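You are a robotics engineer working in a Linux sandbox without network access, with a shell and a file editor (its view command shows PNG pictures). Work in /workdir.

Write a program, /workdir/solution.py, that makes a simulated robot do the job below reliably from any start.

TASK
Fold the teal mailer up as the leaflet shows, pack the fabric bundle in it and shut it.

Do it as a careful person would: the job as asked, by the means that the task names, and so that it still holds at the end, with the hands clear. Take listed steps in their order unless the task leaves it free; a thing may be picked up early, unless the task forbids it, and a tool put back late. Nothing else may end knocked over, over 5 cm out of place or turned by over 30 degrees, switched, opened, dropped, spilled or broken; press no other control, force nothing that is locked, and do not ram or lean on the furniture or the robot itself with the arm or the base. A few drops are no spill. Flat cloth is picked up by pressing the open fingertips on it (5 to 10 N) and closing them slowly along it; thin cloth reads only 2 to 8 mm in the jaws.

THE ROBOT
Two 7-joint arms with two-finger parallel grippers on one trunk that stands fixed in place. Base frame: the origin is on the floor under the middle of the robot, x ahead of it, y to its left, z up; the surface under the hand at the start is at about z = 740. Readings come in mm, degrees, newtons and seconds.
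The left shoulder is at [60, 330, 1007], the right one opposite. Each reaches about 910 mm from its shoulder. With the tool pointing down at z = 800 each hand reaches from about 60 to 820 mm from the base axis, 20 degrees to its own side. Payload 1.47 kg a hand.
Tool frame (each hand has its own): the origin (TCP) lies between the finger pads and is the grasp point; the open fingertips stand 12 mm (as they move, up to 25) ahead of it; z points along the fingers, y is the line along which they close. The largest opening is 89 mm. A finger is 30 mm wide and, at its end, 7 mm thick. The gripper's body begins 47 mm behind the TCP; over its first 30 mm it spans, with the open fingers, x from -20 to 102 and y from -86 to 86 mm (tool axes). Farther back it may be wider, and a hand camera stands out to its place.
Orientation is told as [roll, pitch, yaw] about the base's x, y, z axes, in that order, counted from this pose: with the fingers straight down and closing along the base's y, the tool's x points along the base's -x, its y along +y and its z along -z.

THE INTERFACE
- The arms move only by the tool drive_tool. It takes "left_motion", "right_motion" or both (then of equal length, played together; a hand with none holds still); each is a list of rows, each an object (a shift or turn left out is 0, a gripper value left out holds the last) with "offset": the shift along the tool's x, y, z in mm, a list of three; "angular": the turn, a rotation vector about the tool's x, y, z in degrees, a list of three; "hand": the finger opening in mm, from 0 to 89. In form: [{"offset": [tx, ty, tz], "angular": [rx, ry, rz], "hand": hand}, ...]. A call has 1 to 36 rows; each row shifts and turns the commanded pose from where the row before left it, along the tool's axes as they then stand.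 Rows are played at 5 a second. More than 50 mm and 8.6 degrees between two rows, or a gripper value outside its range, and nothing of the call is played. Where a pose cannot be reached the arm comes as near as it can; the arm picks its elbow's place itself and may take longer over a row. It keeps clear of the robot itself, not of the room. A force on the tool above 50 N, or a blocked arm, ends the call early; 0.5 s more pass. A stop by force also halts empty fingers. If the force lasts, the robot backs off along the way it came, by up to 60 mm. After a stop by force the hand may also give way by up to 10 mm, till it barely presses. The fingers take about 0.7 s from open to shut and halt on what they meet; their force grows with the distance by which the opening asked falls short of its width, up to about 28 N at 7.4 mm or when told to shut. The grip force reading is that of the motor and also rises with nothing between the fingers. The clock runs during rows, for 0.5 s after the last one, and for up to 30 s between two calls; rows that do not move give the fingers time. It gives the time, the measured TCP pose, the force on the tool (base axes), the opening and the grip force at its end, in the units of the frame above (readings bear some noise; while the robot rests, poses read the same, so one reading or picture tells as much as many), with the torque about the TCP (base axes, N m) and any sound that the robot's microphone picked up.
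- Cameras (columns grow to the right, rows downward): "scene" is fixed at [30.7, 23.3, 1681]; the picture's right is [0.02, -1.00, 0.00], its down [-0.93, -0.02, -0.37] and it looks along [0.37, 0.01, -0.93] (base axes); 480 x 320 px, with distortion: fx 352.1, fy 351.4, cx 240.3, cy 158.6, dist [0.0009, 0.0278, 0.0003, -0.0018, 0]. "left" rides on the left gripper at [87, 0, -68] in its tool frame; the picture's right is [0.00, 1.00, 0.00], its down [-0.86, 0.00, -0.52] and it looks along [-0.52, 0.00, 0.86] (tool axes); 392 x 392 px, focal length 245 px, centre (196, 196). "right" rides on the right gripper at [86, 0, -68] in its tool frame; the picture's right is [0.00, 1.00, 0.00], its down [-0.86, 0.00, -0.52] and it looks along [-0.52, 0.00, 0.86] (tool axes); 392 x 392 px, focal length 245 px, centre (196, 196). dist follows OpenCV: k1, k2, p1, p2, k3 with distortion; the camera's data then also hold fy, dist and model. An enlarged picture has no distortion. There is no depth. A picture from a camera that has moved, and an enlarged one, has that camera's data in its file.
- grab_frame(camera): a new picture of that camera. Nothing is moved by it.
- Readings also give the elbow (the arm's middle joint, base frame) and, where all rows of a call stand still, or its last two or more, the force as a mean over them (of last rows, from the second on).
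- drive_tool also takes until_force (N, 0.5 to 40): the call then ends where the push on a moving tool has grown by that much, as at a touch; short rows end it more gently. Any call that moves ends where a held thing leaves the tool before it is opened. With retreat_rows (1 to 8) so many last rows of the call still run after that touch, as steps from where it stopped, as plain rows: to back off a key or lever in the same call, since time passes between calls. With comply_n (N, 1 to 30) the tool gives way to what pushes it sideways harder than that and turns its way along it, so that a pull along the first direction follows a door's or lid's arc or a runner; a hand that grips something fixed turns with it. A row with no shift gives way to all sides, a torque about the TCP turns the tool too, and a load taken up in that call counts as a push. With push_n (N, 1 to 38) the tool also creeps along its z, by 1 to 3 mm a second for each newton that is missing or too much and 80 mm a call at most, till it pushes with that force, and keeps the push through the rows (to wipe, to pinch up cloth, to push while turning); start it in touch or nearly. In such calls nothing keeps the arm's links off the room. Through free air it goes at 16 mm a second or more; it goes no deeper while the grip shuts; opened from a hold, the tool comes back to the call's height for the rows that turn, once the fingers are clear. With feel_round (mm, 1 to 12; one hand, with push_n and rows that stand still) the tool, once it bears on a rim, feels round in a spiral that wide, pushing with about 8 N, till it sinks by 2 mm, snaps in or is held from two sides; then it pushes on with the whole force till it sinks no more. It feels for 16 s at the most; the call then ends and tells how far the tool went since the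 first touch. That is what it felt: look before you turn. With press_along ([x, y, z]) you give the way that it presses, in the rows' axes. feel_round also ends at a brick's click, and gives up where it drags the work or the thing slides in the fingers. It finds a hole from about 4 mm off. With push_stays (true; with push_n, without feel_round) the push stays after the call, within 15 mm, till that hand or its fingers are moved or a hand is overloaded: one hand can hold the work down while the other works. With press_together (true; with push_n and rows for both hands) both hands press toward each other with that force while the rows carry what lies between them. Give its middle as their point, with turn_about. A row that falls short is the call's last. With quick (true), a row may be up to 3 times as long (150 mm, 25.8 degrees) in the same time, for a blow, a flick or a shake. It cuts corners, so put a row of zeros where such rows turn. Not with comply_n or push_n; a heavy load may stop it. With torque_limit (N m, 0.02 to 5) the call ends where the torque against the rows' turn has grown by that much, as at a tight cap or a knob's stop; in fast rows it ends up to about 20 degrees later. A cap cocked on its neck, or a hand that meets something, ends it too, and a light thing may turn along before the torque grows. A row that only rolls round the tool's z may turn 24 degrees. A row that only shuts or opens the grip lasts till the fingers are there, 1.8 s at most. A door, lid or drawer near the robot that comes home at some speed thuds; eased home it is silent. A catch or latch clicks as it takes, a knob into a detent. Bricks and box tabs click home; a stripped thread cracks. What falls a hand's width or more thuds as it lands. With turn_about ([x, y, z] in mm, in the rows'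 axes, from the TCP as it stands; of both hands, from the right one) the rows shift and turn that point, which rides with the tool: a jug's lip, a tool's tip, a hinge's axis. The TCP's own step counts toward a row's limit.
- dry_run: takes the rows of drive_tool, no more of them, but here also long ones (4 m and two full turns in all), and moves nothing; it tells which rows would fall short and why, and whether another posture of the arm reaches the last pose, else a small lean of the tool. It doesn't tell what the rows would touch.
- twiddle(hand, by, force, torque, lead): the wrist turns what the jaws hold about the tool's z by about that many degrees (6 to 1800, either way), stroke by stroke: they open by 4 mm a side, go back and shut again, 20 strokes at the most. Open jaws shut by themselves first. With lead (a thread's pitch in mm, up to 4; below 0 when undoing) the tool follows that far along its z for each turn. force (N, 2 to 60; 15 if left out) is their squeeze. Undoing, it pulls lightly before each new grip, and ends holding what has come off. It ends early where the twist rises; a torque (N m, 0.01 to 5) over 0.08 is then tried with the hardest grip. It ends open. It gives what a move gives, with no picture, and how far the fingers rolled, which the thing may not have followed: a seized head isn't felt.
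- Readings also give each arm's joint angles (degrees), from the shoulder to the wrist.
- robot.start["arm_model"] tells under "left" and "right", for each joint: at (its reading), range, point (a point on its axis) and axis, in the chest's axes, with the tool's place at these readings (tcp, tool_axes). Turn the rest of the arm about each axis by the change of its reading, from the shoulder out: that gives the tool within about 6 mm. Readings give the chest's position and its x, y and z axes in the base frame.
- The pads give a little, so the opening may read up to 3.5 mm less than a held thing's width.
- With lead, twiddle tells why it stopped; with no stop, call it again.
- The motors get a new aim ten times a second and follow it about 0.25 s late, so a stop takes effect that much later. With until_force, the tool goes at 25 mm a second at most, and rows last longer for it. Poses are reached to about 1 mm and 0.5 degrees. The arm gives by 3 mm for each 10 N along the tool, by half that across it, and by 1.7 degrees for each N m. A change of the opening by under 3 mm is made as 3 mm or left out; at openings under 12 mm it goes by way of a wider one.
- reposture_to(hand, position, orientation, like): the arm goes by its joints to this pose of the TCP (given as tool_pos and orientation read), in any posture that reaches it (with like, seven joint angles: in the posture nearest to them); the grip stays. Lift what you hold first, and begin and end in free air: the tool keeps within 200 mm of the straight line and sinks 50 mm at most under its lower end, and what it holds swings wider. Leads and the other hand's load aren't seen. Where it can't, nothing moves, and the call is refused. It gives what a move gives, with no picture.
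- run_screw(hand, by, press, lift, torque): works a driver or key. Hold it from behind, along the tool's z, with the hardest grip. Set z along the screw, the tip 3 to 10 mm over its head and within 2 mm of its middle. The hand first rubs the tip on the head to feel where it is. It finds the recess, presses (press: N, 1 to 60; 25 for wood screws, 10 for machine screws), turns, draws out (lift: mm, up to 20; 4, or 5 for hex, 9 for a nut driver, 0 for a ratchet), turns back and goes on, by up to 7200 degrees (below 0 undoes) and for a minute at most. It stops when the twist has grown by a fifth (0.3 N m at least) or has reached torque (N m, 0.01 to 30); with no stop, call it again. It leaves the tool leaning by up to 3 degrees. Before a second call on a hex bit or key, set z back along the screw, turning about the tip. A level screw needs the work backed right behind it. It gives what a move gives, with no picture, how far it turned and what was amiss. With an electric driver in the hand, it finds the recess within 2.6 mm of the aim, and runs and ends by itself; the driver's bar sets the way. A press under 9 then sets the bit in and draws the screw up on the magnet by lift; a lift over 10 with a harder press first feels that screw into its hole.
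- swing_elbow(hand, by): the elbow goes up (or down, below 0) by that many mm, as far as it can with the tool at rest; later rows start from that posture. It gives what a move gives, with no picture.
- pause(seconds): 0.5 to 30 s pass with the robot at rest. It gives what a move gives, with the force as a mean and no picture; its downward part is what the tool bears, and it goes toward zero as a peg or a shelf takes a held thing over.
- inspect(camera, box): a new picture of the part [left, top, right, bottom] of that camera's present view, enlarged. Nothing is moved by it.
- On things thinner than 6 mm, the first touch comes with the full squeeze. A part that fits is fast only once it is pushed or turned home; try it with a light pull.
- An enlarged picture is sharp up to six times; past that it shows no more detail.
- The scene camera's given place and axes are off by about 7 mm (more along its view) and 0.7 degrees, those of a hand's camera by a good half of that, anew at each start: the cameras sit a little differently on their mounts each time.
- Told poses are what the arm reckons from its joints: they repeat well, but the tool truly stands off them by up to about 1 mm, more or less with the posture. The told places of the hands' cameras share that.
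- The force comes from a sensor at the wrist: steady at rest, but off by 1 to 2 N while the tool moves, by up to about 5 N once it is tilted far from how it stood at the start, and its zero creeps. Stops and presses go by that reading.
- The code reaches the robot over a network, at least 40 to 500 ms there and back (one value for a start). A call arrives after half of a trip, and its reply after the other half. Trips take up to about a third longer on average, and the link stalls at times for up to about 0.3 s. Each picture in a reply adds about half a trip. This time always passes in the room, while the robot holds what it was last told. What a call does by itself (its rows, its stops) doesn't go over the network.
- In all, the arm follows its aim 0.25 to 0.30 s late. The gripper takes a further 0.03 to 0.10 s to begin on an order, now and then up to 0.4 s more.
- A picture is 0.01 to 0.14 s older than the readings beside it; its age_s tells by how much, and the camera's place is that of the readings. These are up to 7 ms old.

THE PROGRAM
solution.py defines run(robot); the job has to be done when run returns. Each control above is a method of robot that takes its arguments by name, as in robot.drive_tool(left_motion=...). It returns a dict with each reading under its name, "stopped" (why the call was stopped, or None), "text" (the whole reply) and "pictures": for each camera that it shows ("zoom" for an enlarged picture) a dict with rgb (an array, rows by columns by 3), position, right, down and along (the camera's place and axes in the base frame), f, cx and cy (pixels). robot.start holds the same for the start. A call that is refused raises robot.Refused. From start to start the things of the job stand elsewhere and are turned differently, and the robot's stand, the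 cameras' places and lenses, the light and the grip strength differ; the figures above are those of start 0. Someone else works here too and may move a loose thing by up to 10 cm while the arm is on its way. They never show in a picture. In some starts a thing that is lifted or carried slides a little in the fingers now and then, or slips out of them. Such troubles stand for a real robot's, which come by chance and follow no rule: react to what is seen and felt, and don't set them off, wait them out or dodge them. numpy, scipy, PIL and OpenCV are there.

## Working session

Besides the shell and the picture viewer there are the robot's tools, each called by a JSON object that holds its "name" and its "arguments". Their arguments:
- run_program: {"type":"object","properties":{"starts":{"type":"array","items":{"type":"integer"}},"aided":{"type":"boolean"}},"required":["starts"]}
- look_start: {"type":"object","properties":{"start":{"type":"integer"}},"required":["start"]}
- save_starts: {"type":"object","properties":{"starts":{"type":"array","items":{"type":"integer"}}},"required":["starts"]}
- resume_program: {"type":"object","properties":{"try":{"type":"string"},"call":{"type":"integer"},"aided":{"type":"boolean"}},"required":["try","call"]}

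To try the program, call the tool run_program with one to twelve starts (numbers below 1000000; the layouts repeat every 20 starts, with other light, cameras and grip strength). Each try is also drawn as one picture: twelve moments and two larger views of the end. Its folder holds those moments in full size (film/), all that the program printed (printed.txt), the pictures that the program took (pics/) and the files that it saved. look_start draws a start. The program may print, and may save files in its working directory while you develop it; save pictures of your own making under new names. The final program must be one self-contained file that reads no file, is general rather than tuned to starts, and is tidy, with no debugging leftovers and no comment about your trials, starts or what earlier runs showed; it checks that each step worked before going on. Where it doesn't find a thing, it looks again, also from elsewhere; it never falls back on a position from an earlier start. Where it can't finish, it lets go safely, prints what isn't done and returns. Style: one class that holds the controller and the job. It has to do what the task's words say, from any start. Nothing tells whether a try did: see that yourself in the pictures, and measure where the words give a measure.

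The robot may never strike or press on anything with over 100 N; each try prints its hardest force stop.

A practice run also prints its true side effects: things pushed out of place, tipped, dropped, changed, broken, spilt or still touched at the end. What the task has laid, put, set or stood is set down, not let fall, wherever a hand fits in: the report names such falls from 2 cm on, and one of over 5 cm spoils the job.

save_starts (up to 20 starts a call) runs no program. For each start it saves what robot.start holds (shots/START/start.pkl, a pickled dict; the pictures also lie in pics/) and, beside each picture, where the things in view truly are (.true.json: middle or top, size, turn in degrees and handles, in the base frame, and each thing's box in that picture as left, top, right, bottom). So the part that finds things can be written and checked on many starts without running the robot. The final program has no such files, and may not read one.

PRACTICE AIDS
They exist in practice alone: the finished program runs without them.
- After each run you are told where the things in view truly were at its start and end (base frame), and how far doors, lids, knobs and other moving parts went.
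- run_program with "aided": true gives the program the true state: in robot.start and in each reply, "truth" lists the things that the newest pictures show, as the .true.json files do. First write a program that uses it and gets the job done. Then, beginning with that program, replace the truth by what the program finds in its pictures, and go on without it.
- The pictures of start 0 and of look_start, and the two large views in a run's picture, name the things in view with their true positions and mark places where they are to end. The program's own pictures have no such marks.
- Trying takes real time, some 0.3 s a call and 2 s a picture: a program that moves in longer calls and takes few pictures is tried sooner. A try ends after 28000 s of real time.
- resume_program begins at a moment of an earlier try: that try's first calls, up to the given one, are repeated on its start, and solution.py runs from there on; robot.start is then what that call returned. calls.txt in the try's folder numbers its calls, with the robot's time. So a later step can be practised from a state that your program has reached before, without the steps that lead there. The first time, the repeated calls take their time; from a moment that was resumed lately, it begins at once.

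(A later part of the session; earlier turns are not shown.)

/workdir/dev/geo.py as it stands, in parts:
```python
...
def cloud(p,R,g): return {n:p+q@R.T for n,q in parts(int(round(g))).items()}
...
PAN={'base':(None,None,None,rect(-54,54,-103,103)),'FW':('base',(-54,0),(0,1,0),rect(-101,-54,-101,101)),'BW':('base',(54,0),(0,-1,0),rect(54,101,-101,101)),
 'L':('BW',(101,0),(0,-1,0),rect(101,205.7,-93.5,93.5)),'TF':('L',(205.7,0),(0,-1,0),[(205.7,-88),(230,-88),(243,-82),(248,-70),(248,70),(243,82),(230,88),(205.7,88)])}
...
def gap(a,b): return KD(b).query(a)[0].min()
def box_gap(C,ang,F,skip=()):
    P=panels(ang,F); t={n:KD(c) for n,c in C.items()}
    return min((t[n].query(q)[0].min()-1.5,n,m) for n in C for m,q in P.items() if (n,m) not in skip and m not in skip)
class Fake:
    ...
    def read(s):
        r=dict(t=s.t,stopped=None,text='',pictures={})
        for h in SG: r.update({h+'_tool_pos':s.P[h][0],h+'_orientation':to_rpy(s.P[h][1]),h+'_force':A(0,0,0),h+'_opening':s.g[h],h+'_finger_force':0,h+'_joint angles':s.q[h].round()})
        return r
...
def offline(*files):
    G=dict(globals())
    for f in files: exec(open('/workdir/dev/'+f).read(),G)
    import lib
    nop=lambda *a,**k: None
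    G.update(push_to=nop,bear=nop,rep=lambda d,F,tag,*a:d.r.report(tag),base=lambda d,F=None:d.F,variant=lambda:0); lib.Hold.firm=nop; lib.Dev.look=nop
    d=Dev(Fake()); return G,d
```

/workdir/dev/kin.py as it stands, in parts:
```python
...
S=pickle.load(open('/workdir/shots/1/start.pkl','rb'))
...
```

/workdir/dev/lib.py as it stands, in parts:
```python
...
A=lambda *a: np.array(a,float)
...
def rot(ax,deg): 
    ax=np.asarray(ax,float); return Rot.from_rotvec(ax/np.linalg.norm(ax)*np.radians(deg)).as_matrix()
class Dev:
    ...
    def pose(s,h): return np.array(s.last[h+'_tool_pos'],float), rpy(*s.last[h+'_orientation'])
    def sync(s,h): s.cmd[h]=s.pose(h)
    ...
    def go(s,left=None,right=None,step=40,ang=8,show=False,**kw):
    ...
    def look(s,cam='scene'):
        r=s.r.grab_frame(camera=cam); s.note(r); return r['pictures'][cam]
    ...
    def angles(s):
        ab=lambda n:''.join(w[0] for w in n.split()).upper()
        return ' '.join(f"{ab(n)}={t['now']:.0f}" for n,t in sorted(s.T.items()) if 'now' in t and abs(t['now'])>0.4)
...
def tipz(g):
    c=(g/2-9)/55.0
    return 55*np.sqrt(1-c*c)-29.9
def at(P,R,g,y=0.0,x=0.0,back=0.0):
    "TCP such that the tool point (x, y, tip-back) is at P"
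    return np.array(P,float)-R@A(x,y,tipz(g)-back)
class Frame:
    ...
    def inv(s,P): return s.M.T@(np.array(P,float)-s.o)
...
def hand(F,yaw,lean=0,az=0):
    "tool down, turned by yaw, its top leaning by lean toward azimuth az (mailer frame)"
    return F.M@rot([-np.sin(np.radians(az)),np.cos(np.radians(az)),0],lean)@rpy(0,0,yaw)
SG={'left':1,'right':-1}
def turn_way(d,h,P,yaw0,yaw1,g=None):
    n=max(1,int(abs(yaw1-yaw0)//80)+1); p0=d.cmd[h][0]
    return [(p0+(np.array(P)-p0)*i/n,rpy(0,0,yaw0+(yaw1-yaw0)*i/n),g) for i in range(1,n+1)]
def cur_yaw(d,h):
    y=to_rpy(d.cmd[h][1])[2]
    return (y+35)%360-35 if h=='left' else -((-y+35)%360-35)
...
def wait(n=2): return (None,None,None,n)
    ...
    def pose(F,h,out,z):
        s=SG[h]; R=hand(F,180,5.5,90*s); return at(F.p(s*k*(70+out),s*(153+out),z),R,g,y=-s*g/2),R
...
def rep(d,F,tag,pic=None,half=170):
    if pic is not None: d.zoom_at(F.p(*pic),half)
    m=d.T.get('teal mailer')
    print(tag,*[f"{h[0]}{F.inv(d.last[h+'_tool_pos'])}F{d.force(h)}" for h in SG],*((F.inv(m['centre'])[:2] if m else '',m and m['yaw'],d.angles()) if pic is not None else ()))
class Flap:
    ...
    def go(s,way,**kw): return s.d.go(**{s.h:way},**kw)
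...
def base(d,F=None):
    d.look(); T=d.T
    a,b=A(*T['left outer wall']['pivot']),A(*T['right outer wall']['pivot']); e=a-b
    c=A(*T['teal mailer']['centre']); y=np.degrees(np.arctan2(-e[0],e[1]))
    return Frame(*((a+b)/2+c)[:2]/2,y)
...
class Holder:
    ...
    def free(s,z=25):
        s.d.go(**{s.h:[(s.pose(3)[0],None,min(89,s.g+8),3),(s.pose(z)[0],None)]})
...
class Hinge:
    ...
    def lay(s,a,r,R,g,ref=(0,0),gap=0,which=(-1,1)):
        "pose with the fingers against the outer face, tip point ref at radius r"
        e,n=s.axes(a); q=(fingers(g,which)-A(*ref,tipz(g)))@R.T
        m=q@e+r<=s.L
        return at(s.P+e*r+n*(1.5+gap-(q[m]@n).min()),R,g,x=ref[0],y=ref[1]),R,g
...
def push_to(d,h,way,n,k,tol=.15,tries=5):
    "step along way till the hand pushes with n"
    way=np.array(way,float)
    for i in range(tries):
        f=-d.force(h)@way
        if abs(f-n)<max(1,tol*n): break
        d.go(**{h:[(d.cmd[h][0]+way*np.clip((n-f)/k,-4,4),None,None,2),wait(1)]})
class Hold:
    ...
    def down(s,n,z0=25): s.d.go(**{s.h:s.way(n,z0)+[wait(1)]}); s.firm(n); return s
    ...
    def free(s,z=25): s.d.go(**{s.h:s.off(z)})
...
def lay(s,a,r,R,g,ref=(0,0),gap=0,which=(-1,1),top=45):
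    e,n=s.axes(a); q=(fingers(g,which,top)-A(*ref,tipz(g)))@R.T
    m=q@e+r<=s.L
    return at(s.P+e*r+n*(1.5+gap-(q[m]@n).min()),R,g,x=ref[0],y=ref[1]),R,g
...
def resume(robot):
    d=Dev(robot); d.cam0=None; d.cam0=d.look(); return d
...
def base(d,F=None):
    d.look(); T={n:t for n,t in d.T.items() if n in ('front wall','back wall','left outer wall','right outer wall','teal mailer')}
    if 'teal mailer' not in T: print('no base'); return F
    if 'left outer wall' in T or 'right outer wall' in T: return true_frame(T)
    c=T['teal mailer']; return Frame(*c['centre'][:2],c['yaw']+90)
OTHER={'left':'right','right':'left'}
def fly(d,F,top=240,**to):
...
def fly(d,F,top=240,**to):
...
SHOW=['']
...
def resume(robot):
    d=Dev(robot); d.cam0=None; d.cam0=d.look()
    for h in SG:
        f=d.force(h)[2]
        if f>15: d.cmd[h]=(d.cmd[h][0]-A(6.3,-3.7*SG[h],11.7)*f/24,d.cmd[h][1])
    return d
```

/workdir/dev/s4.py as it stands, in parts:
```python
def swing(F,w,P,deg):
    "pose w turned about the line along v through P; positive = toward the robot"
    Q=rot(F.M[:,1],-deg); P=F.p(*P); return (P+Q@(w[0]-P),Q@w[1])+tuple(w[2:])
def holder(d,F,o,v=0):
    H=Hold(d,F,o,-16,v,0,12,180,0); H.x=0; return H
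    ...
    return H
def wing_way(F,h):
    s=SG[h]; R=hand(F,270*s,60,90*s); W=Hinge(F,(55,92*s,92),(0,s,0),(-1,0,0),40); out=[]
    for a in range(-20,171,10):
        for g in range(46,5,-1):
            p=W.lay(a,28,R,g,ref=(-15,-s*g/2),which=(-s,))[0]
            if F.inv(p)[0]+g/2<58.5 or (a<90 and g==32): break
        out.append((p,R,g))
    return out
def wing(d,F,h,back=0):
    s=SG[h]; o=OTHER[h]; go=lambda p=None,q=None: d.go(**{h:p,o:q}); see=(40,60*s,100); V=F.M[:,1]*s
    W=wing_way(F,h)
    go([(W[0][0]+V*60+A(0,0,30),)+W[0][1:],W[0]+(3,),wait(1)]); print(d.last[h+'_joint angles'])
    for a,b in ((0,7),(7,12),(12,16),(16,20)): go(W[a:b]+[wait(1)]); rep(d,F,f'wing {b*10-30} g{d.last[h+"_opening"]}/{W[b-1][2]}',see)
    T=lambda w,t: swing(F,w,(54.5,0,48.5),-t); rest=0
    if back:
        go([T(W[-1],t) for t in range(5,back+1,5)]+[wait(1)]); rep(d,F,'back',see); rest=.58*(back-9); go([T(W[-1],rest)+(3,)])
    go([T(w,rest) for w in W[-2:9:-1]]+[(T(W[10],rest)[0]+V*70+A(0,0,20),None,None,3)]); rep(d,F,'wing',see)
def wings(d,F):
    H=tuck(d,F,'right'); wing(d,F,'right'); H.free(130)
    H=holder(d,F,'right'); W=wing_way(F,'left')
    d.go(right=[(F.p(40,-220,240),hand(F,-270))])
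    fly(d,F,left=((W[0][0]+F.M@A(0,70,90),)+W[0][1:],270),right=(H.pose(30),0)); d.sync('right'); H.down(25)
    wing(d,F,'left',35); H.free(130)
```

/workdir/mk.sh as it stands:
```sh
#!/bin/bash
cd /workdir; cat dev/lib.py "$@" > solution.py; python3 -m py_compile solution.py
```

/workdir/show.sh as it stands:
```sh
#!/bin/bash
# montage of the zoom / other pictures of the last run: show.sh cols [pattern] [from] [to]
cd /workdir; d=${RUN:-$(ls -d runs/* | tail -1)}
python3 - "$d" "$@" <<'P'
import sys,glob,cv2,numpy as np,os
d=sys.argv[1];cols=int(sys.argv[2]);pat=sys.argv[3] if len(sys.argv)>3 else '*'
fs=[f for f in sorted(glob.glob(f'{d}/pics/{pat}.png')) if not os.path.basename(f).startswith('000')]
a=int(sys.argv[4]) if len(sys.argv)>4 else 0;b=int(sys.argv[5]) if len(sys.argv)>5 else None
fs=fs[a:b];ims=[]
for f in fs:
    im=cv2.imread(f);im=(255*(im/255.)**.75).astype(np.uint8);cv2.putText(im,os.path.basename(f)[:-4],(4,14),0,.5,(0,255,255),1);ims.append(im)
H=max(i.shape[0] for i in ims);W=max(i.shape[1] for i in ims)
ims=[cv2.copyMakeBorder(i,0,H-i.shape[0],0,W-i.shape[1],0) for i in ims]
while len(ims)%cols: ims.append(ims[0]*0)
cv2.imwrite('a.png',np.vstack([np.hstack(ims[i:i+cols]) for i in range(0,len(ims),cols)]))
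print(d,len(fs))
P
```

{"name": "resume_program", "arguments": {"try": "048_start15", "call": 215, "aided": true}}

```text
start 15: the program ran to its end; ended at 542 s after 52 calls; force stops 0; side effects: none; picture: runs/049_start15/film.png
truly, at the start (base frame, mm): teal mailer middle [398.0, 80.0, 741.0], turned -92.0 degrees; fabric bundle middle [529.0, -235.0, 755.0], turned 160.0 degrees; teal mailer inside top [402.0, 80.0, 743.0], turned -92.0 degrees; teal mailer left outer wall middle [402.0, 207.0, 741.0], turned to 0.0 degrees (shut 90.0, open 0.0); teal mailer left back ear middle [478.0, 201.0, 741.0], turned to 0.0 degrees (shut 90.0, open 0.0); teal mailer left wall top middle [403.0, 234.0, 741.0], turned to 0.0 degrees (shut 90.0, open 0.0); teal mailer left inner wall middle [403.0, 260.0, 741.0], turned to 0.0 degrees (shut 90.0, open 0.0); teal mailer left front ear middle [325.0, 206.0, 741.0], turned to -0.0 degrees (shut 90.0, open 0.0); teal mailer back wall middle [475.0, 78.0, 741.0], turned to -0.0 degrees (shut 90.0, open 0.0); teal mailer right inner wall middle [392.0, -100.0, 741.0], turned to 0.0 degrees (shut 90.0, open 0.0); teal mailer left lid wing middle [556.0, 184.0, 741.0], turned to 0.0 degrees (shut 90.0, open 0.0); teal mailer right wall top middle [393.0, -74.0, 741.0], turned to 0.0 degrees (shut 90.0, open 0.0); teal mailer front wall middle [320.0, 83.0, 741.0], turned to 0.0 degrees (shut 90.0, open 0.0); teal mailer right back ear middle [470.0, -45.0, 741.0], turned to 0.0 degrees (shut 90.0, open 0.0); teal mailer right outer wall middle [394.0, -47.0, 741.0], turned to 0.0 degrees (shut 90.0, open 0.0); teal mailer lid middle [551.0, 75.0, 741.0], turned to -0.0 degrees (shut 90.0, open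 0.0)
truly, at the end (base frame, mm): teal mailer middle [393.0, 62.0, 741.0], turned -88.0 degrees; fabric bundle middle [529.0, -235.0, 755.0], turned 160.0 degrees; teal mailer inside top [397.0, 62.0, 743.0], turned -88.0 degrees; teal mailer tuck flap middle [426.0, 62.0, 905.0], turned to 52.4 degrees (shut 90.0, open 0.0); teal mailer left lid wing middle [431.0, 167.0, 842.0], turned to 40.6 degrees (shut 90.0, open 0.0); teal mailer lid middle [444.0, 63.0, 841.0], turned to 1.3 degrees (shut 90.0, open 0.0); teal mailer left wall top middle [391.0, 162.0, 788.0], turned to 92.9 degrees (shut 90.0, open 0.0); teal mailer right lid wing middle [434.0, -40.0, 842.0], turned to 52.0 degrees (shut 90.0, open 0.0); teal mailer front wall middle [339.0, 60.0, 765.0], turned to 89.5 degrees (shut 90.0, open 0.0); teal mailer left outer wall middle [390.0, 165.0, 765.0], turned to 89.4 degrees (shut 90.0, open 0.0); teal mailer left inner wall middle [391.0, 158.0, 765.0], turned to 86.2 degrees (shut 90.0, open 0.0); teal mailer right wall top middle [396.0, -39.0, 788.0], turned to 91.2 degrees (shut 90.0, open 0.0); teal mailer back wall middle [447.0, 63.0, 765.0], turned to 90.9 degrees (shut 90.0, open 0.0); teal mailer right inner wall middle [396.0, -35.0, 765.0], turned to 88.0 degrees (shut 90.0, open 0.0); teal mailer right outer wall middle [396.0, -42.0, 765.0], turned to 89.4 degrees (shut 90.0, open 0.0); leaflet middle [779.0, 83.0, 873.0], turned -101.0 degrees
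truly, parts that move: teal mailer left outer wall turns from 90 (shut) to 0 (open) degrees: 0 at the start, 0 to 89.4 on the way, 89.4 at the end; teal mailer left back ear turns from 90 (shut) to 0 (open) degrees: 0 at the start, 0 to 0 on the way, 0 at the end; teal mailer left wall top turns from 90 (shut) to 0 (open) degrees: 0 at the start, 0 to 93.1 on the way, 92.9 at the end; teal mailer left inner wall turns from 90 (shut) to 0 (open) degrees: 0 at the start, 0 to 86.2 on the way, 86.2 at the end; teal mailer left front ear turns from 90 (shut) to 0 (open) degrees: -0 at the start, -0 to -0 on the way, -0 at the end; teal mailer back wall turns from 90 (shut) to 0 (open) degrees: -0 at the start, -0 to 91.6 on the way, 90.9 at the end; teal mailer right inner wall turns from 90 (shut) to 0 (open) degrees: 0 at the start, 0 to 110.5 on the way, 88 at the end; teal mailer left lid wing turns from 90 (shut) to 0 (open) degrees: 0 at the start, 0 to 75.3 on the way, 40.6 at the end
reposture right 434.0 [23.3, -18.2, 4.2, 124.9, 1.2, 73.1, 115.6]
round l[-19.4  -0.3  29.4]F[-2.1  1.4 24.1] r[ 55.2 -88.5 178.1]F[ 0.4 -0.1  0.7] [ 1.  -0.6] -89.0 BW=89 L=0 TF=21
[26.5, 20.4, -18.3, 135.9, 100.0, 92.2, 25.4]
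pinch 3.2 l[-19.3  -0.4  29.4]F[-1.9  1.5 24.1] r[ 56.  -88.7 179.1]F[1.  0.4 3.3] [ 1.  -0.6] -89.0 BW=90 L=-1 TF=1
bent l[-19.2  -0.4  29.4]F[-2.   1.3 24.1] r[ 30.  -88.5 148.3]F[-1.  -0.4  0.6] [ 1.  -0.6] -89.0 BW=89 TF=100
[28.8, 23.6, -20.0, 139.0, 101.2, 94.7, -80.0]
tuck l[-19.1  -0.4  29.4]F[-1.7  1.5 24.5] r[  35.  -169.4  167.4]F[ 0.4 -0.5  0.7] [ 1.  -0.6] -89.0 BW=89 TF=53
[33.4, 23.0, -25.4, 128.1, 85.8, 68.7, 34.6]
wing 40 g33.2/32 l[-19.1  -0.5  29.4]F[-1.5  1.2 23.9] r[  58.7 -147.8   91.1]F[ 2.1 -2.3  0.2] [ 1.  -0.6] -89.0 BW=92 L=6 RLW=13 TF=53
wing 90 g33.2/31 l[-18.1  -0.   29.3]F[ 0.3  2.4 23.7] r[  42.2 -126.1   89.3]F[-0.1 -6.2 -0.7] [2.  0.4] -88.0 BW=90 RLW=47 TF=53
wing 130 g24.4/25 l[-16.6   2.9  29.2]F[ 2.4  7.3 24.6] r[  47.  -112.5   89.3]F[  2.8 -11.3   0.5] [3.1 6.3] -84.0 BW=90 L=3 RLW=74 TF=53
wing 170 g8.8/9 l[-16.4   3.9  29.2]F[ 2.4 10.  26.1] r[  55.2 -103.5   88.9]F[  2.6 -13.1  -1.2] [ 3.2 11.3] -81.0 BW=91 L=3 RLW=96 TF=53
wing l[-16.5   3.9  29.2]F[ 1.7  9.1 25.8] r[  43.6 -199.4  111.2]F[ 0.3 -0.3  0.8] [ 3.2 10.3] -81.0 BW=90 L=2 RLW=52 TF=53
reposture left 496.7 [8.1, -27.9, 1.8, 132.9, 0.7, 74.9, 100.6]
reposture right 503.2 [24.9, -18.0, 2.6, 124.8, 1.0, 73.3, -154.2]
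[14.6, 20.3, -23.7, 130.9, 73.4, 74.1, 30.5]
wing 40 g31.6/32 l[ 58.3 147.5  91.5]F[ 3.   2.1 -0.5] r[-20.    0.8  29. ]F[-1.3 -2.  23.5] [ 3.3 12.3] -81.0 BW=92 LLW=12 L=7 RLW=52 TF=53
wing 90 g32.0/31 l[ 43.8 126.8  91.5]F[1.  8.4 0.9] r[-20.    0.7  28.9]F[-1.2 -2.2 23.6] [ 3.3 12.3] -81.0 BW=92 LLW=35 L=10 RLW=52 TF=53
wing 130 g28.8/25 l[ 47.1 110.4  90.6]F[ 2.9 11.5 -2.7] r[-16.7  -2.   29.1]F[ 1.7 -5.1 23.6] [7.1 6.3] -84.0 BW=92 LLW=60 L=8 RLW=52 TF=53
wing 170 g28.8/9 l[ 55.6 102.1  90.5]F[ 2.6 13.2 -1.8] r[-15.1  -4.2  29.1]F[ 3.2 -8.4 25. ] [10.   1.2] -88.0 BW=92 LLW=64 L=8 RLW=52 TF=53
back l[77.3 94.2 85.1]F[0.1 1.5 0.3] r[-14.9  -4.4  29.1]F[ 3.7 -8.  24.8] [10.   0.2] -89.0 BW=88 LLW=74 L=-4 RLW=52 TF=52
wing l[ 54.2 198.5 112. ]F[ 0.5 -0.4  0.1] r[-15.5  -3.6  29.2]F[ 2.9 -7.2 24.8] [9.  1.2] -88.0 BW=91 LLW=41 L=1 RLW=52 TF=52
BW=91 LLW=41 L=1 RLW=52 TF=52
```

```bash
cd /workdir; ./show.sh 3 '*zoom*' 0 12
```

```text
runs/049_start15 12
```

View /workdir/a.png

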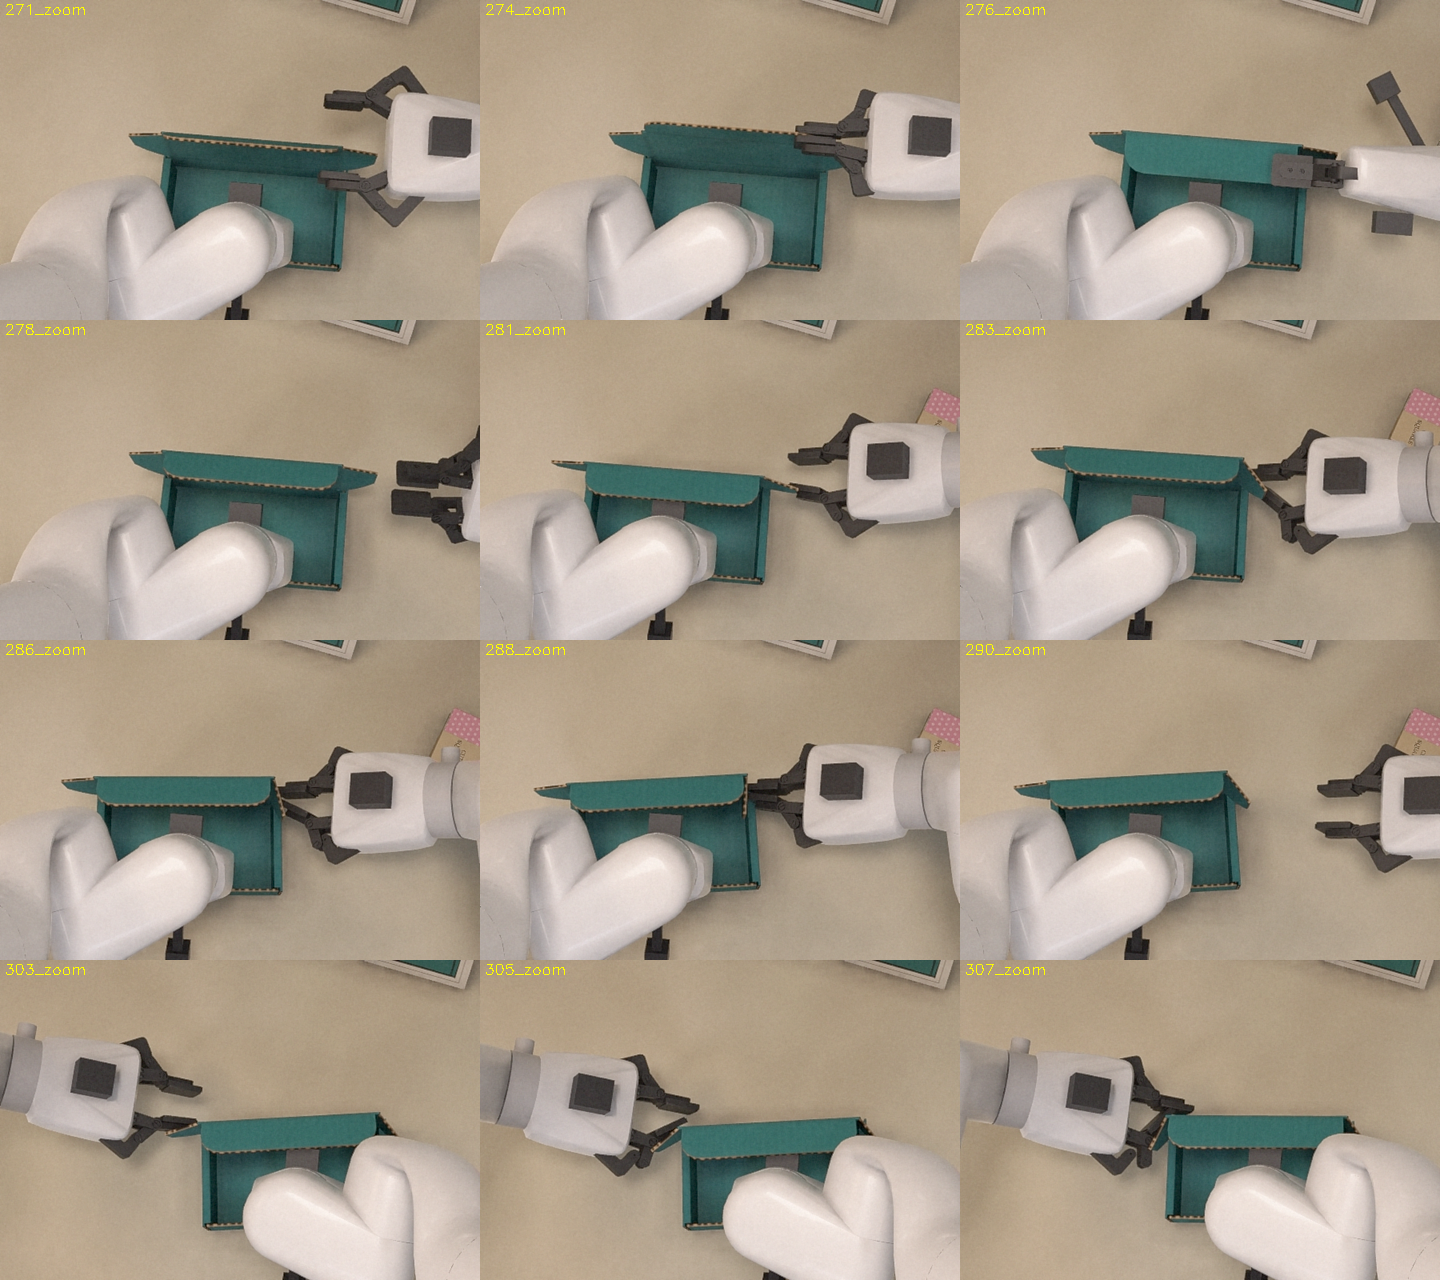

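```bash
cd /workdir
python3 - <<'E'
s=open('dev/s4.py').read()
a=s.index('def wing_way'); b=s.index('def wings')
s=s[:a]+'''def wing_way(F,h):
    s=SG[h]; R=hand(F,270*s,60,90*s); W=Hinge(F,(55,92*s,100),(0,s,0),(-1,0,0),40); out=[]
    first=[W.lay(a,np.interp(a,(60,100),(31,27)),R,0,ref=(-15,0)) for a in range(-20,126,9)]
    for a in range(50,171,10):
        Q=rot([0,0,1],-s*np.interp(a,(70,120),(15,0)))@R
        for g in range(50,5,-1):
            p=W.lay(a,27,Q,g,ref=(-15,-s*g/2),which=(-s,))[0]
            if F.inv(p+Q@A(-15,s*g/2,tipz(g)))[0]<np.interp(a,(90,140),(64,58.5)): break
        out.append((p,Q,g))
    return first,out
def wing(d,F,h,back=0):
    s=SG[h]; o=OTHER[h]; go=lambda p=None,q=None: d.go(**{h:p,o:q}); see=(40,60*s,100); V=F.M[:,1]*s
    X,W=wing_way(F,h); out=lambda w,v,z=0: (w[0]+V*v+A(0,0,z),)+w[1:]
    go([out(X[0],60,30),X[0]+(3,),wait(1)])
    go(X[:8]+[wait(1)]); rep(d,F,'43',see); go(X[8:]+[wait(1)]); rep(d,F,'124',see)
    go(X[-3:8:-2]+[out(X[9],20)+(2,),out(W[0],15)+(4,),wait(1)]); rep(d,F,'free',see)
    for a,b in ((0,5),(5,9),(9,13)): go(W[a:b]+[wait(1)]); rep(d,F,f'wing {b*10+40} g{d.last[h+"_opening"]}/{W[b-1][2]}',see)
    T=lambda w,t: swing(F,w,(54.5,0,48.5),-t); rest=0
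    if back:
        go([T(W[-1],t) for t in range(5,back+1,5)]+[wait(1)]); rep(d,F,'back',see); rest=.58*(back-9); go([T(W[-1],rest)+(3,)])
    go([T(w,rest) for w in W[-2:2:-1]]+[out(T(W[3],rest),70,20)+(3,)]); rep(d,F,'wing',see)
'''+s[b:].replace("W=wing_way(F,'left')","W=wing_way(F,'left')[0]")
open('dev/s4.py','w').write(s)
E
cat > dev/m.py <<'E'
def run(robot):
    SHOW[0]="^(L|TF|.LW|BW)$"
    d=resume(robot); F=base(d); H=holder(d,F,'left'); wing(d,F,'right'); H.free(130)
    H=holder(d,F,'right'); W=wing_way(F,'left')[0]
    d.go(right=[(F.p(40,-220,240),hand(F,-270))])
    fly(d,F,left=((W[0][0]+F.M@A(0,70,90),)+W[0][1:],270),right=(H.pose(30),0)); d.sync('right'); H.down(25)
    wing(d,F,'left',35); H.free(130); d.look(); print(d.angles())
E
./mk.sh dev/s4.py dev/m.py; sed -n '215,240p' runs/049_start15/calls.txt | tr '\n' ';'; head -16 runs/049_start15/log.txt | cut -c1-150
```

```text
215 424.0 s grab_frame;216 424.7 s grab_frame;217 425.4 s grab_frame;218 427.8 s drive_tool;219 434.0 s reposture_to;220 437.2 s drive_tool;221 439.9 s drive_tool;222 441.5 s drive_tool;223 443.0 s drive_tool;224 446.2 s drive_tool;225 446.7 s inspect;226 449.4 s drive_tool;227 449.9 s inspect;228 455.2 s drive_tool;229 455.7 s inspect;230 460.1 s drive_tool;231 460.6 s inspect;232 465.7 s drive_tool;233 468.2 s drive_tool;234 468.8 s inspect;235 471.2 s drive_tool;236 471.6 s inspect;237 473.8 s drive_tool;238 474.2 s inspect;239 476.9 s drive_tool;240 477.3 s inspect;1 t427.8 l  [-0.1  0.3 -0.1] F[ 0.2  0.4 -0.3] g8.0 r* [-0.  -0.3 -0.1] F[-0.4 -0.2  0.4] g0.0
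2 t437.2 l* [-1.2  0.4 -0. ] F[ 0.3  0.3 -0.2] g0.0 r* [-0.2 -1.1 -0.6] F[ 0.3 -0.2  0.4] g70.0
3 t439.9 l* [-0.1 -0.6 11.8] F[-7.8  9.9 31.1] g0.0 r  [-0.6 -0.9 -0.2] F[ 0.2 -0.2  0.6] g70.0
4 t441.5 l* [ 3.7 -4.8  9.6] F[ 0.6  0.2 18.3] g0.0 r  [-0.3 -1.1 -0.4] F[ 0.2 -0.1  0.5] g70.0
5 t443.0 l* [ 2.9 -4.9 12.2] F[-2.3  1.6 24.5] g0.0 r  [-0.4 -1.  -0.3] F[ 0.2 -0.2  0.6] g70.0
6 t446.2 l  [ 2.9 -4.9 12.2] F[-2.1  1.4 24.1] g0.0 r* [ 0.2 -0.1 -0.1] F[ 0.4 -0.1  0.7] g70.0
7 t449.4 l  [ 3.  -5.  12.2] F[-1.9  1.5 24.1] g0.0 r* [ 1.  -0.3  0.9] F[1.  0.4 3.3] g3.2
8 t455.2 l  [ 3.1 -5.  12.2] F[-2.   1.3 24.1] g0.0 r* [-0.3 -0.1 -0.6] F[-1.  -0.4  0.6] g3.2
9 t460.1 l  [ 3.2 -5.  12.2] F[-1.7  1.5 24.5] g0.0 r* [ 0.5 -1.  -0.1] F[ 0.4 -0.5  0.7] g30.0
10 t465.7 l  [ 3.2 -5.  12.2] F[-1.4  1.2 23.9] g0.0 r* [ 0.2 -1.2 -0.3] F[ 0.4 -0.3  0.5] g32.8
11 t468.2 l  [ 3.2 -5.1 12.2] F[-1.5  1.2 23.9] g0.0 r* [ 1.1 -1.5 -0.2] F[ 2.1 -2.3  0.2] g33.2
12 t471.2 l  [ 4.2 -4.6 12.1] F[ 0.3  2.4 23.7] g0.0 r* [-0.2 -3.7 -2.1] F[-0.1 -6.2 -0.7] g33.2
13 t473.8 l  [ 5.6 -1.7 12. ] F[ 2.4  7.3 24.6] g0.0 r* [ 2.1 -8.2 -2.2] F[  2.8 -11.3   0.5] g24.4
14 t476.9 l  [ 5.8 -0.6 12. ] F[ 2.4 10.  26.1] g0.0 r* [ 2.3 -9.7 -2.6] F[  2.6 -13.1  -1.2] g8.8
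15 t481.1 l  [ 5.7 -0.7 12. ] F[ 1.7  9.1 25.8] g0.0 r* [-0.2 -1.2 -0.1] F[ 0.3 -0.3  0.8] g33.2
16 t484.1 l* [ 0.1 -0.1  0.7] F[0.3 0.3 0.1] g8.0 r  [ 0.1 -0.8 -0.4] F[ 0.3 -0.3  0.5] g33.2
```

{"name": "resume_program", "arguments": {"try": "049_start15", "call": 231, "aided": true}}

```text
start 15: the program ran to its end; ended at 559 s after 46 calls; force stops 0; side effects: none; picture: runs/050_start15/film.png
truly, at the start (base frame, mm): teal mailer middle [398.0, 80.0, 741.0], turned -92.0 degrees; fabric bundle middle [529.0, -235.0, 755.0], turned 160.0 degrees; teal mailer inside top [402.0, 80.0, 743.0], turned -92.0 degrees; teal mailer left outer wall middle [402.0, 207.0, 741.0], turned to 0.0 degrees (shut 90.0, open 0.0); teal mailer left back ear middle [478.0, 201.0, 741.0], turned to 0.0 degrees (shut 90.0, open 0.0); teal mailer left wall top middle [403.0, 234.0, 741.0], turned to 0.0 degrees (shut 90.0, open 0.0); teal mailer left inner wall middle [403.0, 260.0, 741.0], turned to 0.0 degrees (shut 90.0, open 0.0); teal mailer left front ear middle [325.0, 206.0, 741.0], turned to -0.0 degrees (shut 90.0, open 0.0); teal mailer back wall middle [475.0, 78.0, 741.0], turned to -0.0 degrees (shut 90.0, open 0.0); teal mailer right inner wall middle [392.0, -100.0, 741.0], turned to 0.0 degrees (shut 90.0, open 0.0); teal mailer left lid wing middle [556.0, 184.0, 741.0], turned to 0.0 degrees (shut 90.0, open 0.0); teal mailer right wall top middle [393.0, -74.0, 741.0], turned to 0.0 degrees (shut 90.0, open 0.0); teal mailer front wall middle [320.0, 83.0, 741.0], turned to 0.0 degrees (shut 90.0, open 0.0); teal mailer right back ear middle [470.0, -45.0, 741.0], turned to 0.0 degrees (shut 90.0, open 0.0); teal mailer right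 outer wall middle [394.0, -47.0, 741.0], turned to 0.0 degrees (shut 90.0, open 0.0); teal mailer lid middle [551.0, 75.0, 741.0], turned to -0.0 degrees (shut 90.0, open 0.0)
truly, at the end (base frame, mm): teal mailer middle [388.0, 61.0, 741.0], turned -89.0 degrees; fabric bundle middle [529.0, -235.0, 755.0], turned 160.0 degrees; teal mailer inside top [392.0, 61.0, 743.0], turned -89.0 degrees; teal mailer tuck flap middle [448.0, 62.0, 906.0], turned to 52.6 degrees (shut 90.0, open 0.0); teal mailer lid middle [452.0, 62.0, 840.0], turned to -9.4 degrees (shut 90.0, open 0.0); teal mailer left lid wing middle [435.0, 151.0, 845.0], turned to 101.7 degrees (shut 90.0, open 0.0); teal mailer right lid wing middle [438.0, -29.0, 845.0], turned to 91.4 degrees (shut 90.0, open 0.0); teal mailer left wall top middle [386.0, 161.0, 788.0], turned to 93.0 degrees (shut 90.0, open 0.0); teal mailer front wall middle [334.0, 60.0, 765.0], turned to 89.6 degrees (shut 90.0, open 0.0); teal mailer left outer wall middle [386.0, 165.0, 765.0], turned to 89.4 degrees (shut 90.0, open 0.0); teal mailer right wall top middle [390.0, -39.0, 788.0], turned to 91.2 degrees (shut 90.0, open 0.0); teal mailer left inner wall middle [386.0, 158.0, 765.0], turned to 86.1 degrees (shut 90.0, open 0.0); teal mailer back wall middle [443.0, 62.0, 765.0], turned to 89.2 degrees (shut 90.0, open 0.0); teal mailer right inner wall middle [390.0, -35.0, 765.0], turned to 88.0 degrees (shut 90.0, open 0.0); teal mailer right outer wall middle [391.0, -42.0, 765.0], turned to 89.4 degrees (shut 90.0, open 0.0); leaflet middle [779.0, 83.0, 873.0], turned -101.0 degrees
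truly, parts that move: teal mailer left outer wall turns from 90 (shut) to 0 (open) degrees: 0 at the start, 0 to 89.4 on the way, 89.4 at the end; teal mailer left back ear turns from 90 (shut) to 0 (open) degrees: 0 at the start, 0 to 0 on the way, 0 at the end; teal mailer left wall top turns from 90 (shut) to 0 (open) degrees: 0 at the start, 0 to 93.1 on the way, 93 at the end; teal mailer left inner wall turns from 90 (shut) to 0 (open) degrees: 0 at the start, 0 to 86.1 on the way, 86.1 at the end; teal mailer left front ear turns from 90 (shut) to 0 (open) degrees: -0 at the start, -0 to -0 on the way, -0 at the end; teal mailer back wall turns from 90 (shut) to 0 (open) degrees: -0 at the start, -0 to 91.6 on the way, 89.2 at the end; teal mailer right inner wall turns from 90 (shut) to 0 (open) degrees: 0 at the start, 0 to 88 on the way, 88 at the end; teal mailer left lid wing turns from 90 (shut) to 0 (open) degrees: 0 at the start, 0 to 172 on the way, 101.7 at the end
43 l[-19.9   0.3  29.4]F[-1.6  1.4 24.3] r[  38.7 -148.4   98.9]F[ 2.8 -2.3 -0.4] [0.  0.4] -89.0 BW=92 L=8 RLW=21 TF=53
124 l[-19.8   0.4  29.4]F[-1.4  1.3 24. ] r[  29.  -111.6   99.1]F[ 0.4 -4.3  0.4] [0.  0.4] -89.0 BW=91 L=3 RLW=122 TF=53
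free l[-19.8   0.4  29.4]F[-1.6  1.3 24.5] r[  58.3 -152.5   99.4]F[ 0.4 -0.2  0.9] [0.  0.4] -89.0 BW=91 L=2 RLW=65 TF=53
wing 90 g36.9/36 l[-19.8   0.4  29.4]F[-1.4  1.3 24.2] r[  50.4 -119.3   99. ]F[ 0.7 -1.1  0.3] [0.  0.4] -89.0 BW=91 L=2 RLW=88 TF=53
wing 130 g26.4/26 l[-19.8   0.4  29.4]F[-1.2  1.4 24.1] r[  45.8 -105.7   99.3]F[ 0.4 -2.9  0.4] [0.  0.4] -89.0 BW=90 L=1 RLW=129 TF=53
wing 170 g7.6/9 l[-19.7   0.4  29.4]F[-0.9  1.4 24. ] r[ 52.9 -95.2  99.3]F[-0.3 -2.2  0.5] [0.  0.4] -89.0 BW=89 L=-0 RLW=169 TF=53
wing l[-19.7   0.4  29.4]F[-1.2  1.5 23.8] r[  51.6 -192.3  118.9]F[ 0.3 -0.3  0.8] [0.  0.4] -89.0 BW=89 RLW=91 TF=53
reposture left 506.5 [7.7, -27.8, 2.1, 132.8, 1.0, 74.8, 100.4]
reposture right 513.0 [25.7, -17.9, 1.9, 124.7, 0.6, 73.3, -153.9]
43 l[ 39.2 149.6  99.2]F[ 2.8  2.4 -1. ] r[-19.5   1.   29. ]F[-1.5 -2.  22.8] [1.  1.4] -89.0 BW=92 LLW=25 L=7 RLW=91 TF=53
124 l[ 29.1 111.4  98.8]F[0.3 2.9 0.5] r[-19.5   1.   29. ]F[-1.5 -1.9 22.9] [1.  1.4] -89.0 BW=91 LLW=124 L=2 RLW=91 TF=53
free l[ 57.6 152.6  99.4]F[ 0.4 -0.1  0.1] r[-19.5   1.   29. ]F[-1.4 -1.8 23.1] [1.  1.4] -89.0 BW=90 LLW=65 L=2 RLW=91 TF=53
wing 90 g36.9/36 l[ 49.9 120.   99.2]F[ 1.   0.8 -0.2] r[-19.5   1.   29. ]F[-1.1 -1.8 22.9] [1.  1.4] -89.0 BW=90 LLW=90 L=2 RLW=91 TF=53
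wing 130 g26.0/26 l[ 45.9 106.2  99.5]F[ 0.3  2.2 -0.5] r[-19.4   1.   29. ]F[-1.3 -2.  22.8] [1.  1.4] -89.0 BW=90 LLW=128 L=1 RLW=91 TF=53
wing 170 g8.4/9 l[53.2 95.2 99.4]F[ 1.   0.  -0.8] r[-19.4   1.   29. ]F[-1.3 -1.9 23. ] [1.  1.4] -89.0 BW=90 LLW=169 RLW=91 TF=53
back l[82.6 95.3 92.5]F[-0.9 -0.4  5.4] r[-19.4   1.   29.1]F[-1.  -1.5 22.6] [1.  1.4] -89.0 BW=86 LLW=172 L=-24 RLW=91 TF=53
wing l[ 65.2 193.1 117.8]F[ 0.8 -0.4 -0.1] r[-19.3   1.1  29.1]F[-1.  -1.8 22.9] [1.  1.4] -89.0 BW=89 LLW=102 L=-9 RLW=91 TF=53
BW=89 LLW=102 L=-9 RLW=91 TF=53
```

```bash
cd /workdir
python3 - <<'E'
s=open('dev/s4.py').read()
a=s.index("    T=lambda w,t"); b=s.index('def wings')
s=s[:a]+'''    go(W[-2:2:-1]+[out(W[3],45)+(3,)]); rep(d,F,'wing',see)
def lean_back(d,F,h,deg=48):
    s=SG[h]; R=hand(F,270*s,60,90*s); P=lambda u,v,z: (at(F.p(u,v*s,z),R,0),R,0)
    way=[swing(F,P(11,58,172),(54.5,0,48.5),-t) for t in range(0,deg+1,6)]
    d.go(**{h:[P(0,125,185),P(0,58,172)+(3,)]+way+[wait(1)]}); rep(d,F,'back',(40,0,100))
    d.go(**{h:way[-2:1:-1]+[P(20,150,200)]}); rep(d,F,'rest',(40,0,100))
'''
open('dev/s4.py','w').write(s)
E
cat > dev/s5.py <<'E'
def bundle(d,F,h='right'):
    d.look(); b=d.T['fabric bundle']; B=A(*b['centre']); yaw=-((-b['yaw']+10)%180-10); see=(0,0,50); go=lambda p: d.go(**{h:p})
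    print('bundle',B,b['yaw'],yaw)
    go([(F.p(-20,-100,220),None)]+turn_way(d,h,A(B[0],B[1],880),cur_yaw(d,h),yaw,84)+[(A(B[0],B[1],790),None),(A(B[0],B[1],740+14+tipz(52)),None,None,4)])
    go([(None,None,40,4)]); print('grip',d.last[h+'_opening'],d.last[h+'_finger_force'])
    R=hand(F,-90,3,180); P=lambda u,z: (at(F.p(u,0,z+14),R,52),R)
    go([(A(B[0],B[1],860),None),(F.p(-25,-170,125),hand(F,-90)),P(-25,75)+(None,5),P(-3,55)+(None,2),wait(1)]); rep(d,F,'over',see)
    go([P(0,12)+(None,5),wait(1)]); rep(d,F,'low',see)
    go([P(0,4)+(None,3),wait(1)]); rep(d,F,'down',see)
    go([(None,None,59,3)]); rep(d,F,'open',see)
    go([P(-3,50)+(None,4),P(-30,110)]); rep(d,F,'out',see); b=d.T.get('fabric bundle'); print(F.inv(b['centre']),b['yaw'],b['tilt'])
def lid_point(lam,rho,tau=0,r=0,off=1.5):
    "point on the outer face: (u, z)"
    l,t=np.radians(lam),np.radians(lam-tau); n=t if r else l
    return A(54.5-rho*np.cos(l)-r*np.cos(t)+off*np.sin(n),48.5+rho*np.sin(l)+r*np.sin(t)+off*np.cos(n))
def shut_way(F,h,lam0,r=28):
    out=[]; s=SG[h]
    steps=[(lam0,35,r+4),(lam0,50,r+4),(lam0-3,60,r+2),(lam0-6,70,r),(lam0-9,80,r),(lam0-12,90,r),(lam0-16,97,r)]+[(l,np.interp(l,(30,60),(108,100)),r) for l in range(85,16,-4)]
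    for lam,tau,r in steps:
        lean=np.interp(lam,(25,60,90),(15,8,8)); R=hand(F,-90,lean,180); q=lid_point(lam,104.7,tau,r); n=A(np.sin(np.radians(lam)),np.cos(np.radians(lam)))
        y=A(np.cos(np.radians(lean)),np.sin(np.radians(lean))); g=float(np.clip(((lid_point(lam,0)-q)@n+2.5)/(y@n),10,60))
        if lam>80: g=max(g,36)
        out.append((at(F.p(q[0],0,q[1]),R,g,y=g/2),R,g,lam,tau))
    return out
def shut(d,F,lam0,h='right',o='left'):
    see=(10,0,80); W=shut_way(F,h,lam0); go=lambda p=None,q=None: d.go(**{h:p,o:q})
    R=hand(F,180,30,0); S=lambda u,z=30: (at(F.p(u,0,z),R,89,x=-15),R,89); w=lambda a,b: [x[:3] for x in W[a:b]]+[wait(1)]
    fly(d,F,**{o:(S(130,60),180)})
    go([(F.p(-40,0,240),W[0][1],W[0][2]),(W[0][0]+A(0,0,10),)+W[0][1:3],wait(1)]); rep(d,F,'ready',see)
    for a,b in ((0,4),(4,7),(7,10),(10,13),(13,17),(17,21),(21,23),(23,25)):
        go(w(a,b),{7:[S(80)+(3,)],10:[S(56.5)+(3,)]}.get(a)); rep(d,F,f'{W[b-1][3]:.0f}/{W[b-1][4]:.0f} g{d.last[h+"_opening"]}',see)
    p=d.cmd[h][0]; go([(p+F.M@A(-9,0,2),None,None,3),(p+F.M@A(-12,0,50),None,None,4),wait(2)]); rep(d,F,'off',see)
    R=hand(F,-90); P=lambda z: (at(F.p(-36,0,z),R,0),R,0)
    go([P(100)+(4,),P(80),P(48)+(8,),wait(1)]); rep(d,F,'press',see); push_to(d,h,(0,0,-1),12,2.4); rep(d,F,'press',see)
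    go([P(60)+(4,),P(150)],[S(80)+(2,),S(90,150)]); d.r.pause(seconds=3); rep(d,F,'done',see)
E
cat > dev/c7.py <<'E'
from geo import *
G,d=offline('s4.py','s5.py'); 
tray=dict(FW=89.5,BW=89.2,LBE=90,LFE=90,RBE=90,RFE=90,LOW=90,ROW=90,LWT=90,RWT=90,LIW=90,RIW=90,LLW=91,RLW=91)
F=Frame(388,60,0)
R=hand(F,-90,3,180); P=lambda u,z: (at(F.p(u,0,z+14),R,52),R)
for u,z,g in ((-25,75,52),(-3,55,52),(0,12,52),(0,4,52),(0,4,59)):
    C=cloud(*P(u,z),g); a=dict(tray,L=-20,TF=53); print(u,z,box_gap(C,a,F,('FW',)),box_gap(C,a,F,('L','TF','BW')))
R=hand(F,180,30,0); S=lambda u,z=30: (at(F.p(u,0,z),R,89,x=-15),R,89)
for i,w in enumerate(G['shut_way'](F,'right',110)):
    if i%2: continue
    C=cloud(*w[:3]); a=dict(tray,L=90.8-w[3],TF=w[4]); SC=cloud(*S(130,60) if i<7 else S(80) if i<11 else S(56.5))
    print(w[3:],round(w[2]),F.inv(w[0]),box_gap(C,a,F,('TF',)),box_gap(C,a,F,[k for k in PAN if k!='TF']),box_gap(SC,a,F,('BW',)),gap(np.vstack(list(C.values())),np.vstack(list(SC.values()))).round())
E
cd dev; python3 c7.py | sed 's/np.float64//g; s/\([0-9]\.[0-9]\)[0-9]*/\1/g'; cd ..; tail -22 runs/050_start15/calls.txt | tr '\n' ';'
```

```text
-25 75 ((30.0), 'knuckle', 'TF') ((37.4), 'finger', 'FW')
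-3 55 ((17.1), 'knuckle', 'TF') ((25.5), 'finger', 'FW')
0 12 ((8.6), 'knuckle', 'L') ((6.2), 'finger', 'FW')
0 4 ((5.7), 'knuckle', 'L') ((2.3), 'finger', 'FW')
0 4 ((3.0), 'knuckle', 'L') ((-0.2), 'finger', 'FW')
(110, 35) 36 [ 62.3  -0.  199.8] ((30.4), 'finger', 'L') ((-0.1), 'finger', 'TF') ((53.2), 'body', 'TF') 62.0
(107, 60) 36 [ 44.5  -0.  193.2] ((25.9), 'finger', 'L') ((-0.0), 'finger', 'TF') ((58.3), 'body', 'TF') 76.0
(101, 80) 36 [ 27.7  -0.  184.3] ((21.8), 'finger', 'L') ((0.1), 'finger', 'TF') ((68.8), 'body', 'TF') 89.0
(94, 97) 36 [ 12.5  -0.  174.6] ((19.8), 'finger', 'L') ((0.2), 'finger', 'TF') ((72.8), 'finger', 'L') 100.0
(81, (100.0)) 36 [-10.1  -0.  165.8] ((16.3), 'finger', 'L') ((-1.0), 'finger', 'TF') ((29.7), 'finger', 'L') 81.0
(73, (100.0)) 32 [-21.1   0.  159.4] ((14.0), 'finger', 'L') ((-1.0), 'finger', 'TF') ((29.7), 'finger', 'L') 91.0
(65, (100.0)) 33 [-33.4   0.  150.6] ((11.2), 'finger', 'L') ((-1.2), 'finger', 'TF') ((9.3), 'finger', 'L') 77.0
(57, (100.8)) 35 [-44.7   0.  139.6] ((7.8), 'finger', 'L') ((-1.0), 'finger', 'TF') ((9.3), 'finger', 'L') 84.0
(49, (102.9)) 37 [-54.3  -0.  126.4] ((4.0), 'finger', 'L') ((-1.1), 'finger', 'TF') ((9.3), 'finger', 'L') 89.0
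(41, (105.0)) 39 [-62.3  -0.  112.2] ((0.7), 'finger', 'L') ((-1.0), 'finger', 'TF') ((9.3), 'finger', 'L') 93.0
(33, (107.2)) 43 [-68.8  -0.   97. ] ((-1.0), 'finger', 'L') ((-1.1), 'finger', 'TF') ((9.3), 'finger', 'L') 96.0
(25, (108.0)) 48 [-74.6  -0.   81.1] ((-0.2), 'finger', 'L') ((-1.3), 'finger', 'TF') ((9.3), 'finger', 'L') 98.0
(17, (108.0)) 59 [-80.5  -0.   64. ] ((-1.1), 'finger', 'L') ((-1.1), 'finger', 'TF') ((9.3), 'finger', 'L') 97.0
256 520.6 s drive_tool;257 522.2 s drive_tool;258 526.1 s drive_tool;259 528.9 s drive_tool;260 529.3 s inspect;261 532.5 s drive_tool;262 532.9 s inspect;263 536.1 s drive_tool;264 536.5 s inspect;265 538.9 s drive_tool;266 539.4 s inspect;267 541.5 s drive_tool;268 541.9 s inspect;269 544.7 s drive_tool;270 545.1 s inspect;271 547.9 s drive_tool;272 548.4 s inspect;273 550.9 s drive_tool;274 555.0 s drive_tool;275 555.5 s inspect;276 558.2 s drive_tool;277 558.7 s grab_frame;
```

```bash
cd /workdir/dev; sed -i 's/R,g,y=g\/2),R,g,lam,tau/R,g,y=-g\/2),R,g,lam,tau/' s5.py; python3 c7.py | sed 's/np.float64//g; s/\([0-9]\.[0-9]\)[0-9]*/\1/g' | tail -13; cd ..
cat > dev/m.py <<'E'
def run(robot):
    SHOW[0]="^(L|TF|.LW|BW|FW)$"
    d=resume(robot); F=base(d); H=holder(d,F,'right'); W=wing_way(F,'left')[1]
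    d.go(left=W[-2:2:-1]+[(W[3][0]+F.M[:,1]*45,)+W[3][1:]+(3,)]); lean_back(d,F,'left'); H.free(130)
    d.go(left=[(F.p(40,220,240),hand(F,270))]); F=base(d); bundle(d,F); F=base(d); shut(d,F,90.8-d.T['lid']['now'])
E
./mk.sh dev/s4.py dev/s5.py dev/m.py
```

```text
(110, 35) 36 [ 97.9   0.  204.8] ((30.5), 'finger', 'L') ((-0.8), 'finger', 'TF') ((53.2), 'body', 'TF') 33.0
(107, 60) 36 [ 80.2   0.  198.2] ((28.6), 'finger', 'L') ((-1.1), 'finger', 'TF') ((58.3), 'body', 'TF') 45.0
(101, 80) 36 [ 63.3   0.  189.3] ((17.6), 'finger', 'L') ((-1.0), 'finger', 'TF') ((68.8), 'body', 'TF') 57.0
(94, 97) 36 [ 48.2   0.  179.6] ((7.5), 'finger', 'L') ((-0.3), 'finger', 'TF') ((72.8), 'finger', 'L') 68.0
(81, (100.0)) 36 [ 25.6   0.  170.8] ((6.5), 'finger', 'L') ((0.2), 'finger', 'TF') ((29.7), 'finger', 'L') 51.0
(73, (100.0)) 32 [ 10.8   0.  163.9] ((2.3), 'finger', 'L') ((0.1), 'finger', 'TF') ((29.7), 'finger', 'L') 62.0
(65, (100.0)) 33 [ -0.5   0.  155.2] ((2.2), 'finger', 'L') ((0.1), 'finger', 'TF') ((9.3), 'finger', 'L') 48.0
(57, (100.8)) 35 [-10.2   0.  144.8] ((2.4), 'finger', 'L') ((0.3), 'finger', 'TF') ((9.3), 'finger', 'L') 53.0
(49, (102.9)) 37 [-18.1   0.  132.9] ((2.6), 'finger', 'L') ((0.3), 'finger', 'TF') ((9.3), 'finger', 'L') 56.0
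(41, (105.0)) 39 [-23.7   0.  120.2] ((2.2), 'finger', 'L') ((0.0), 'finger', 'TF') ((9.3), 'finger', 'L') 58.0
(33, (107.2)) 43 [-26.9   0.  107. ] ((2.5), 'finger', 'L') ((0.2), 'finger', 'TF') ((9.3), 'finger', 'L') 57.0
(25, (108.0)) 48 [-27.9   0.   93.6] ((2.3), 'finger', 'L') ((0.0), 'finger', 'TF') ((9.3), 'finger', 'L') 55.0
(17, (108.0)) 59 [-23.8   0.   79.2] ((0.5), 'finger', 'FW') ((0.4), 'finger', 'TF') ((9.3), 'finger', 'L') 44.0
```

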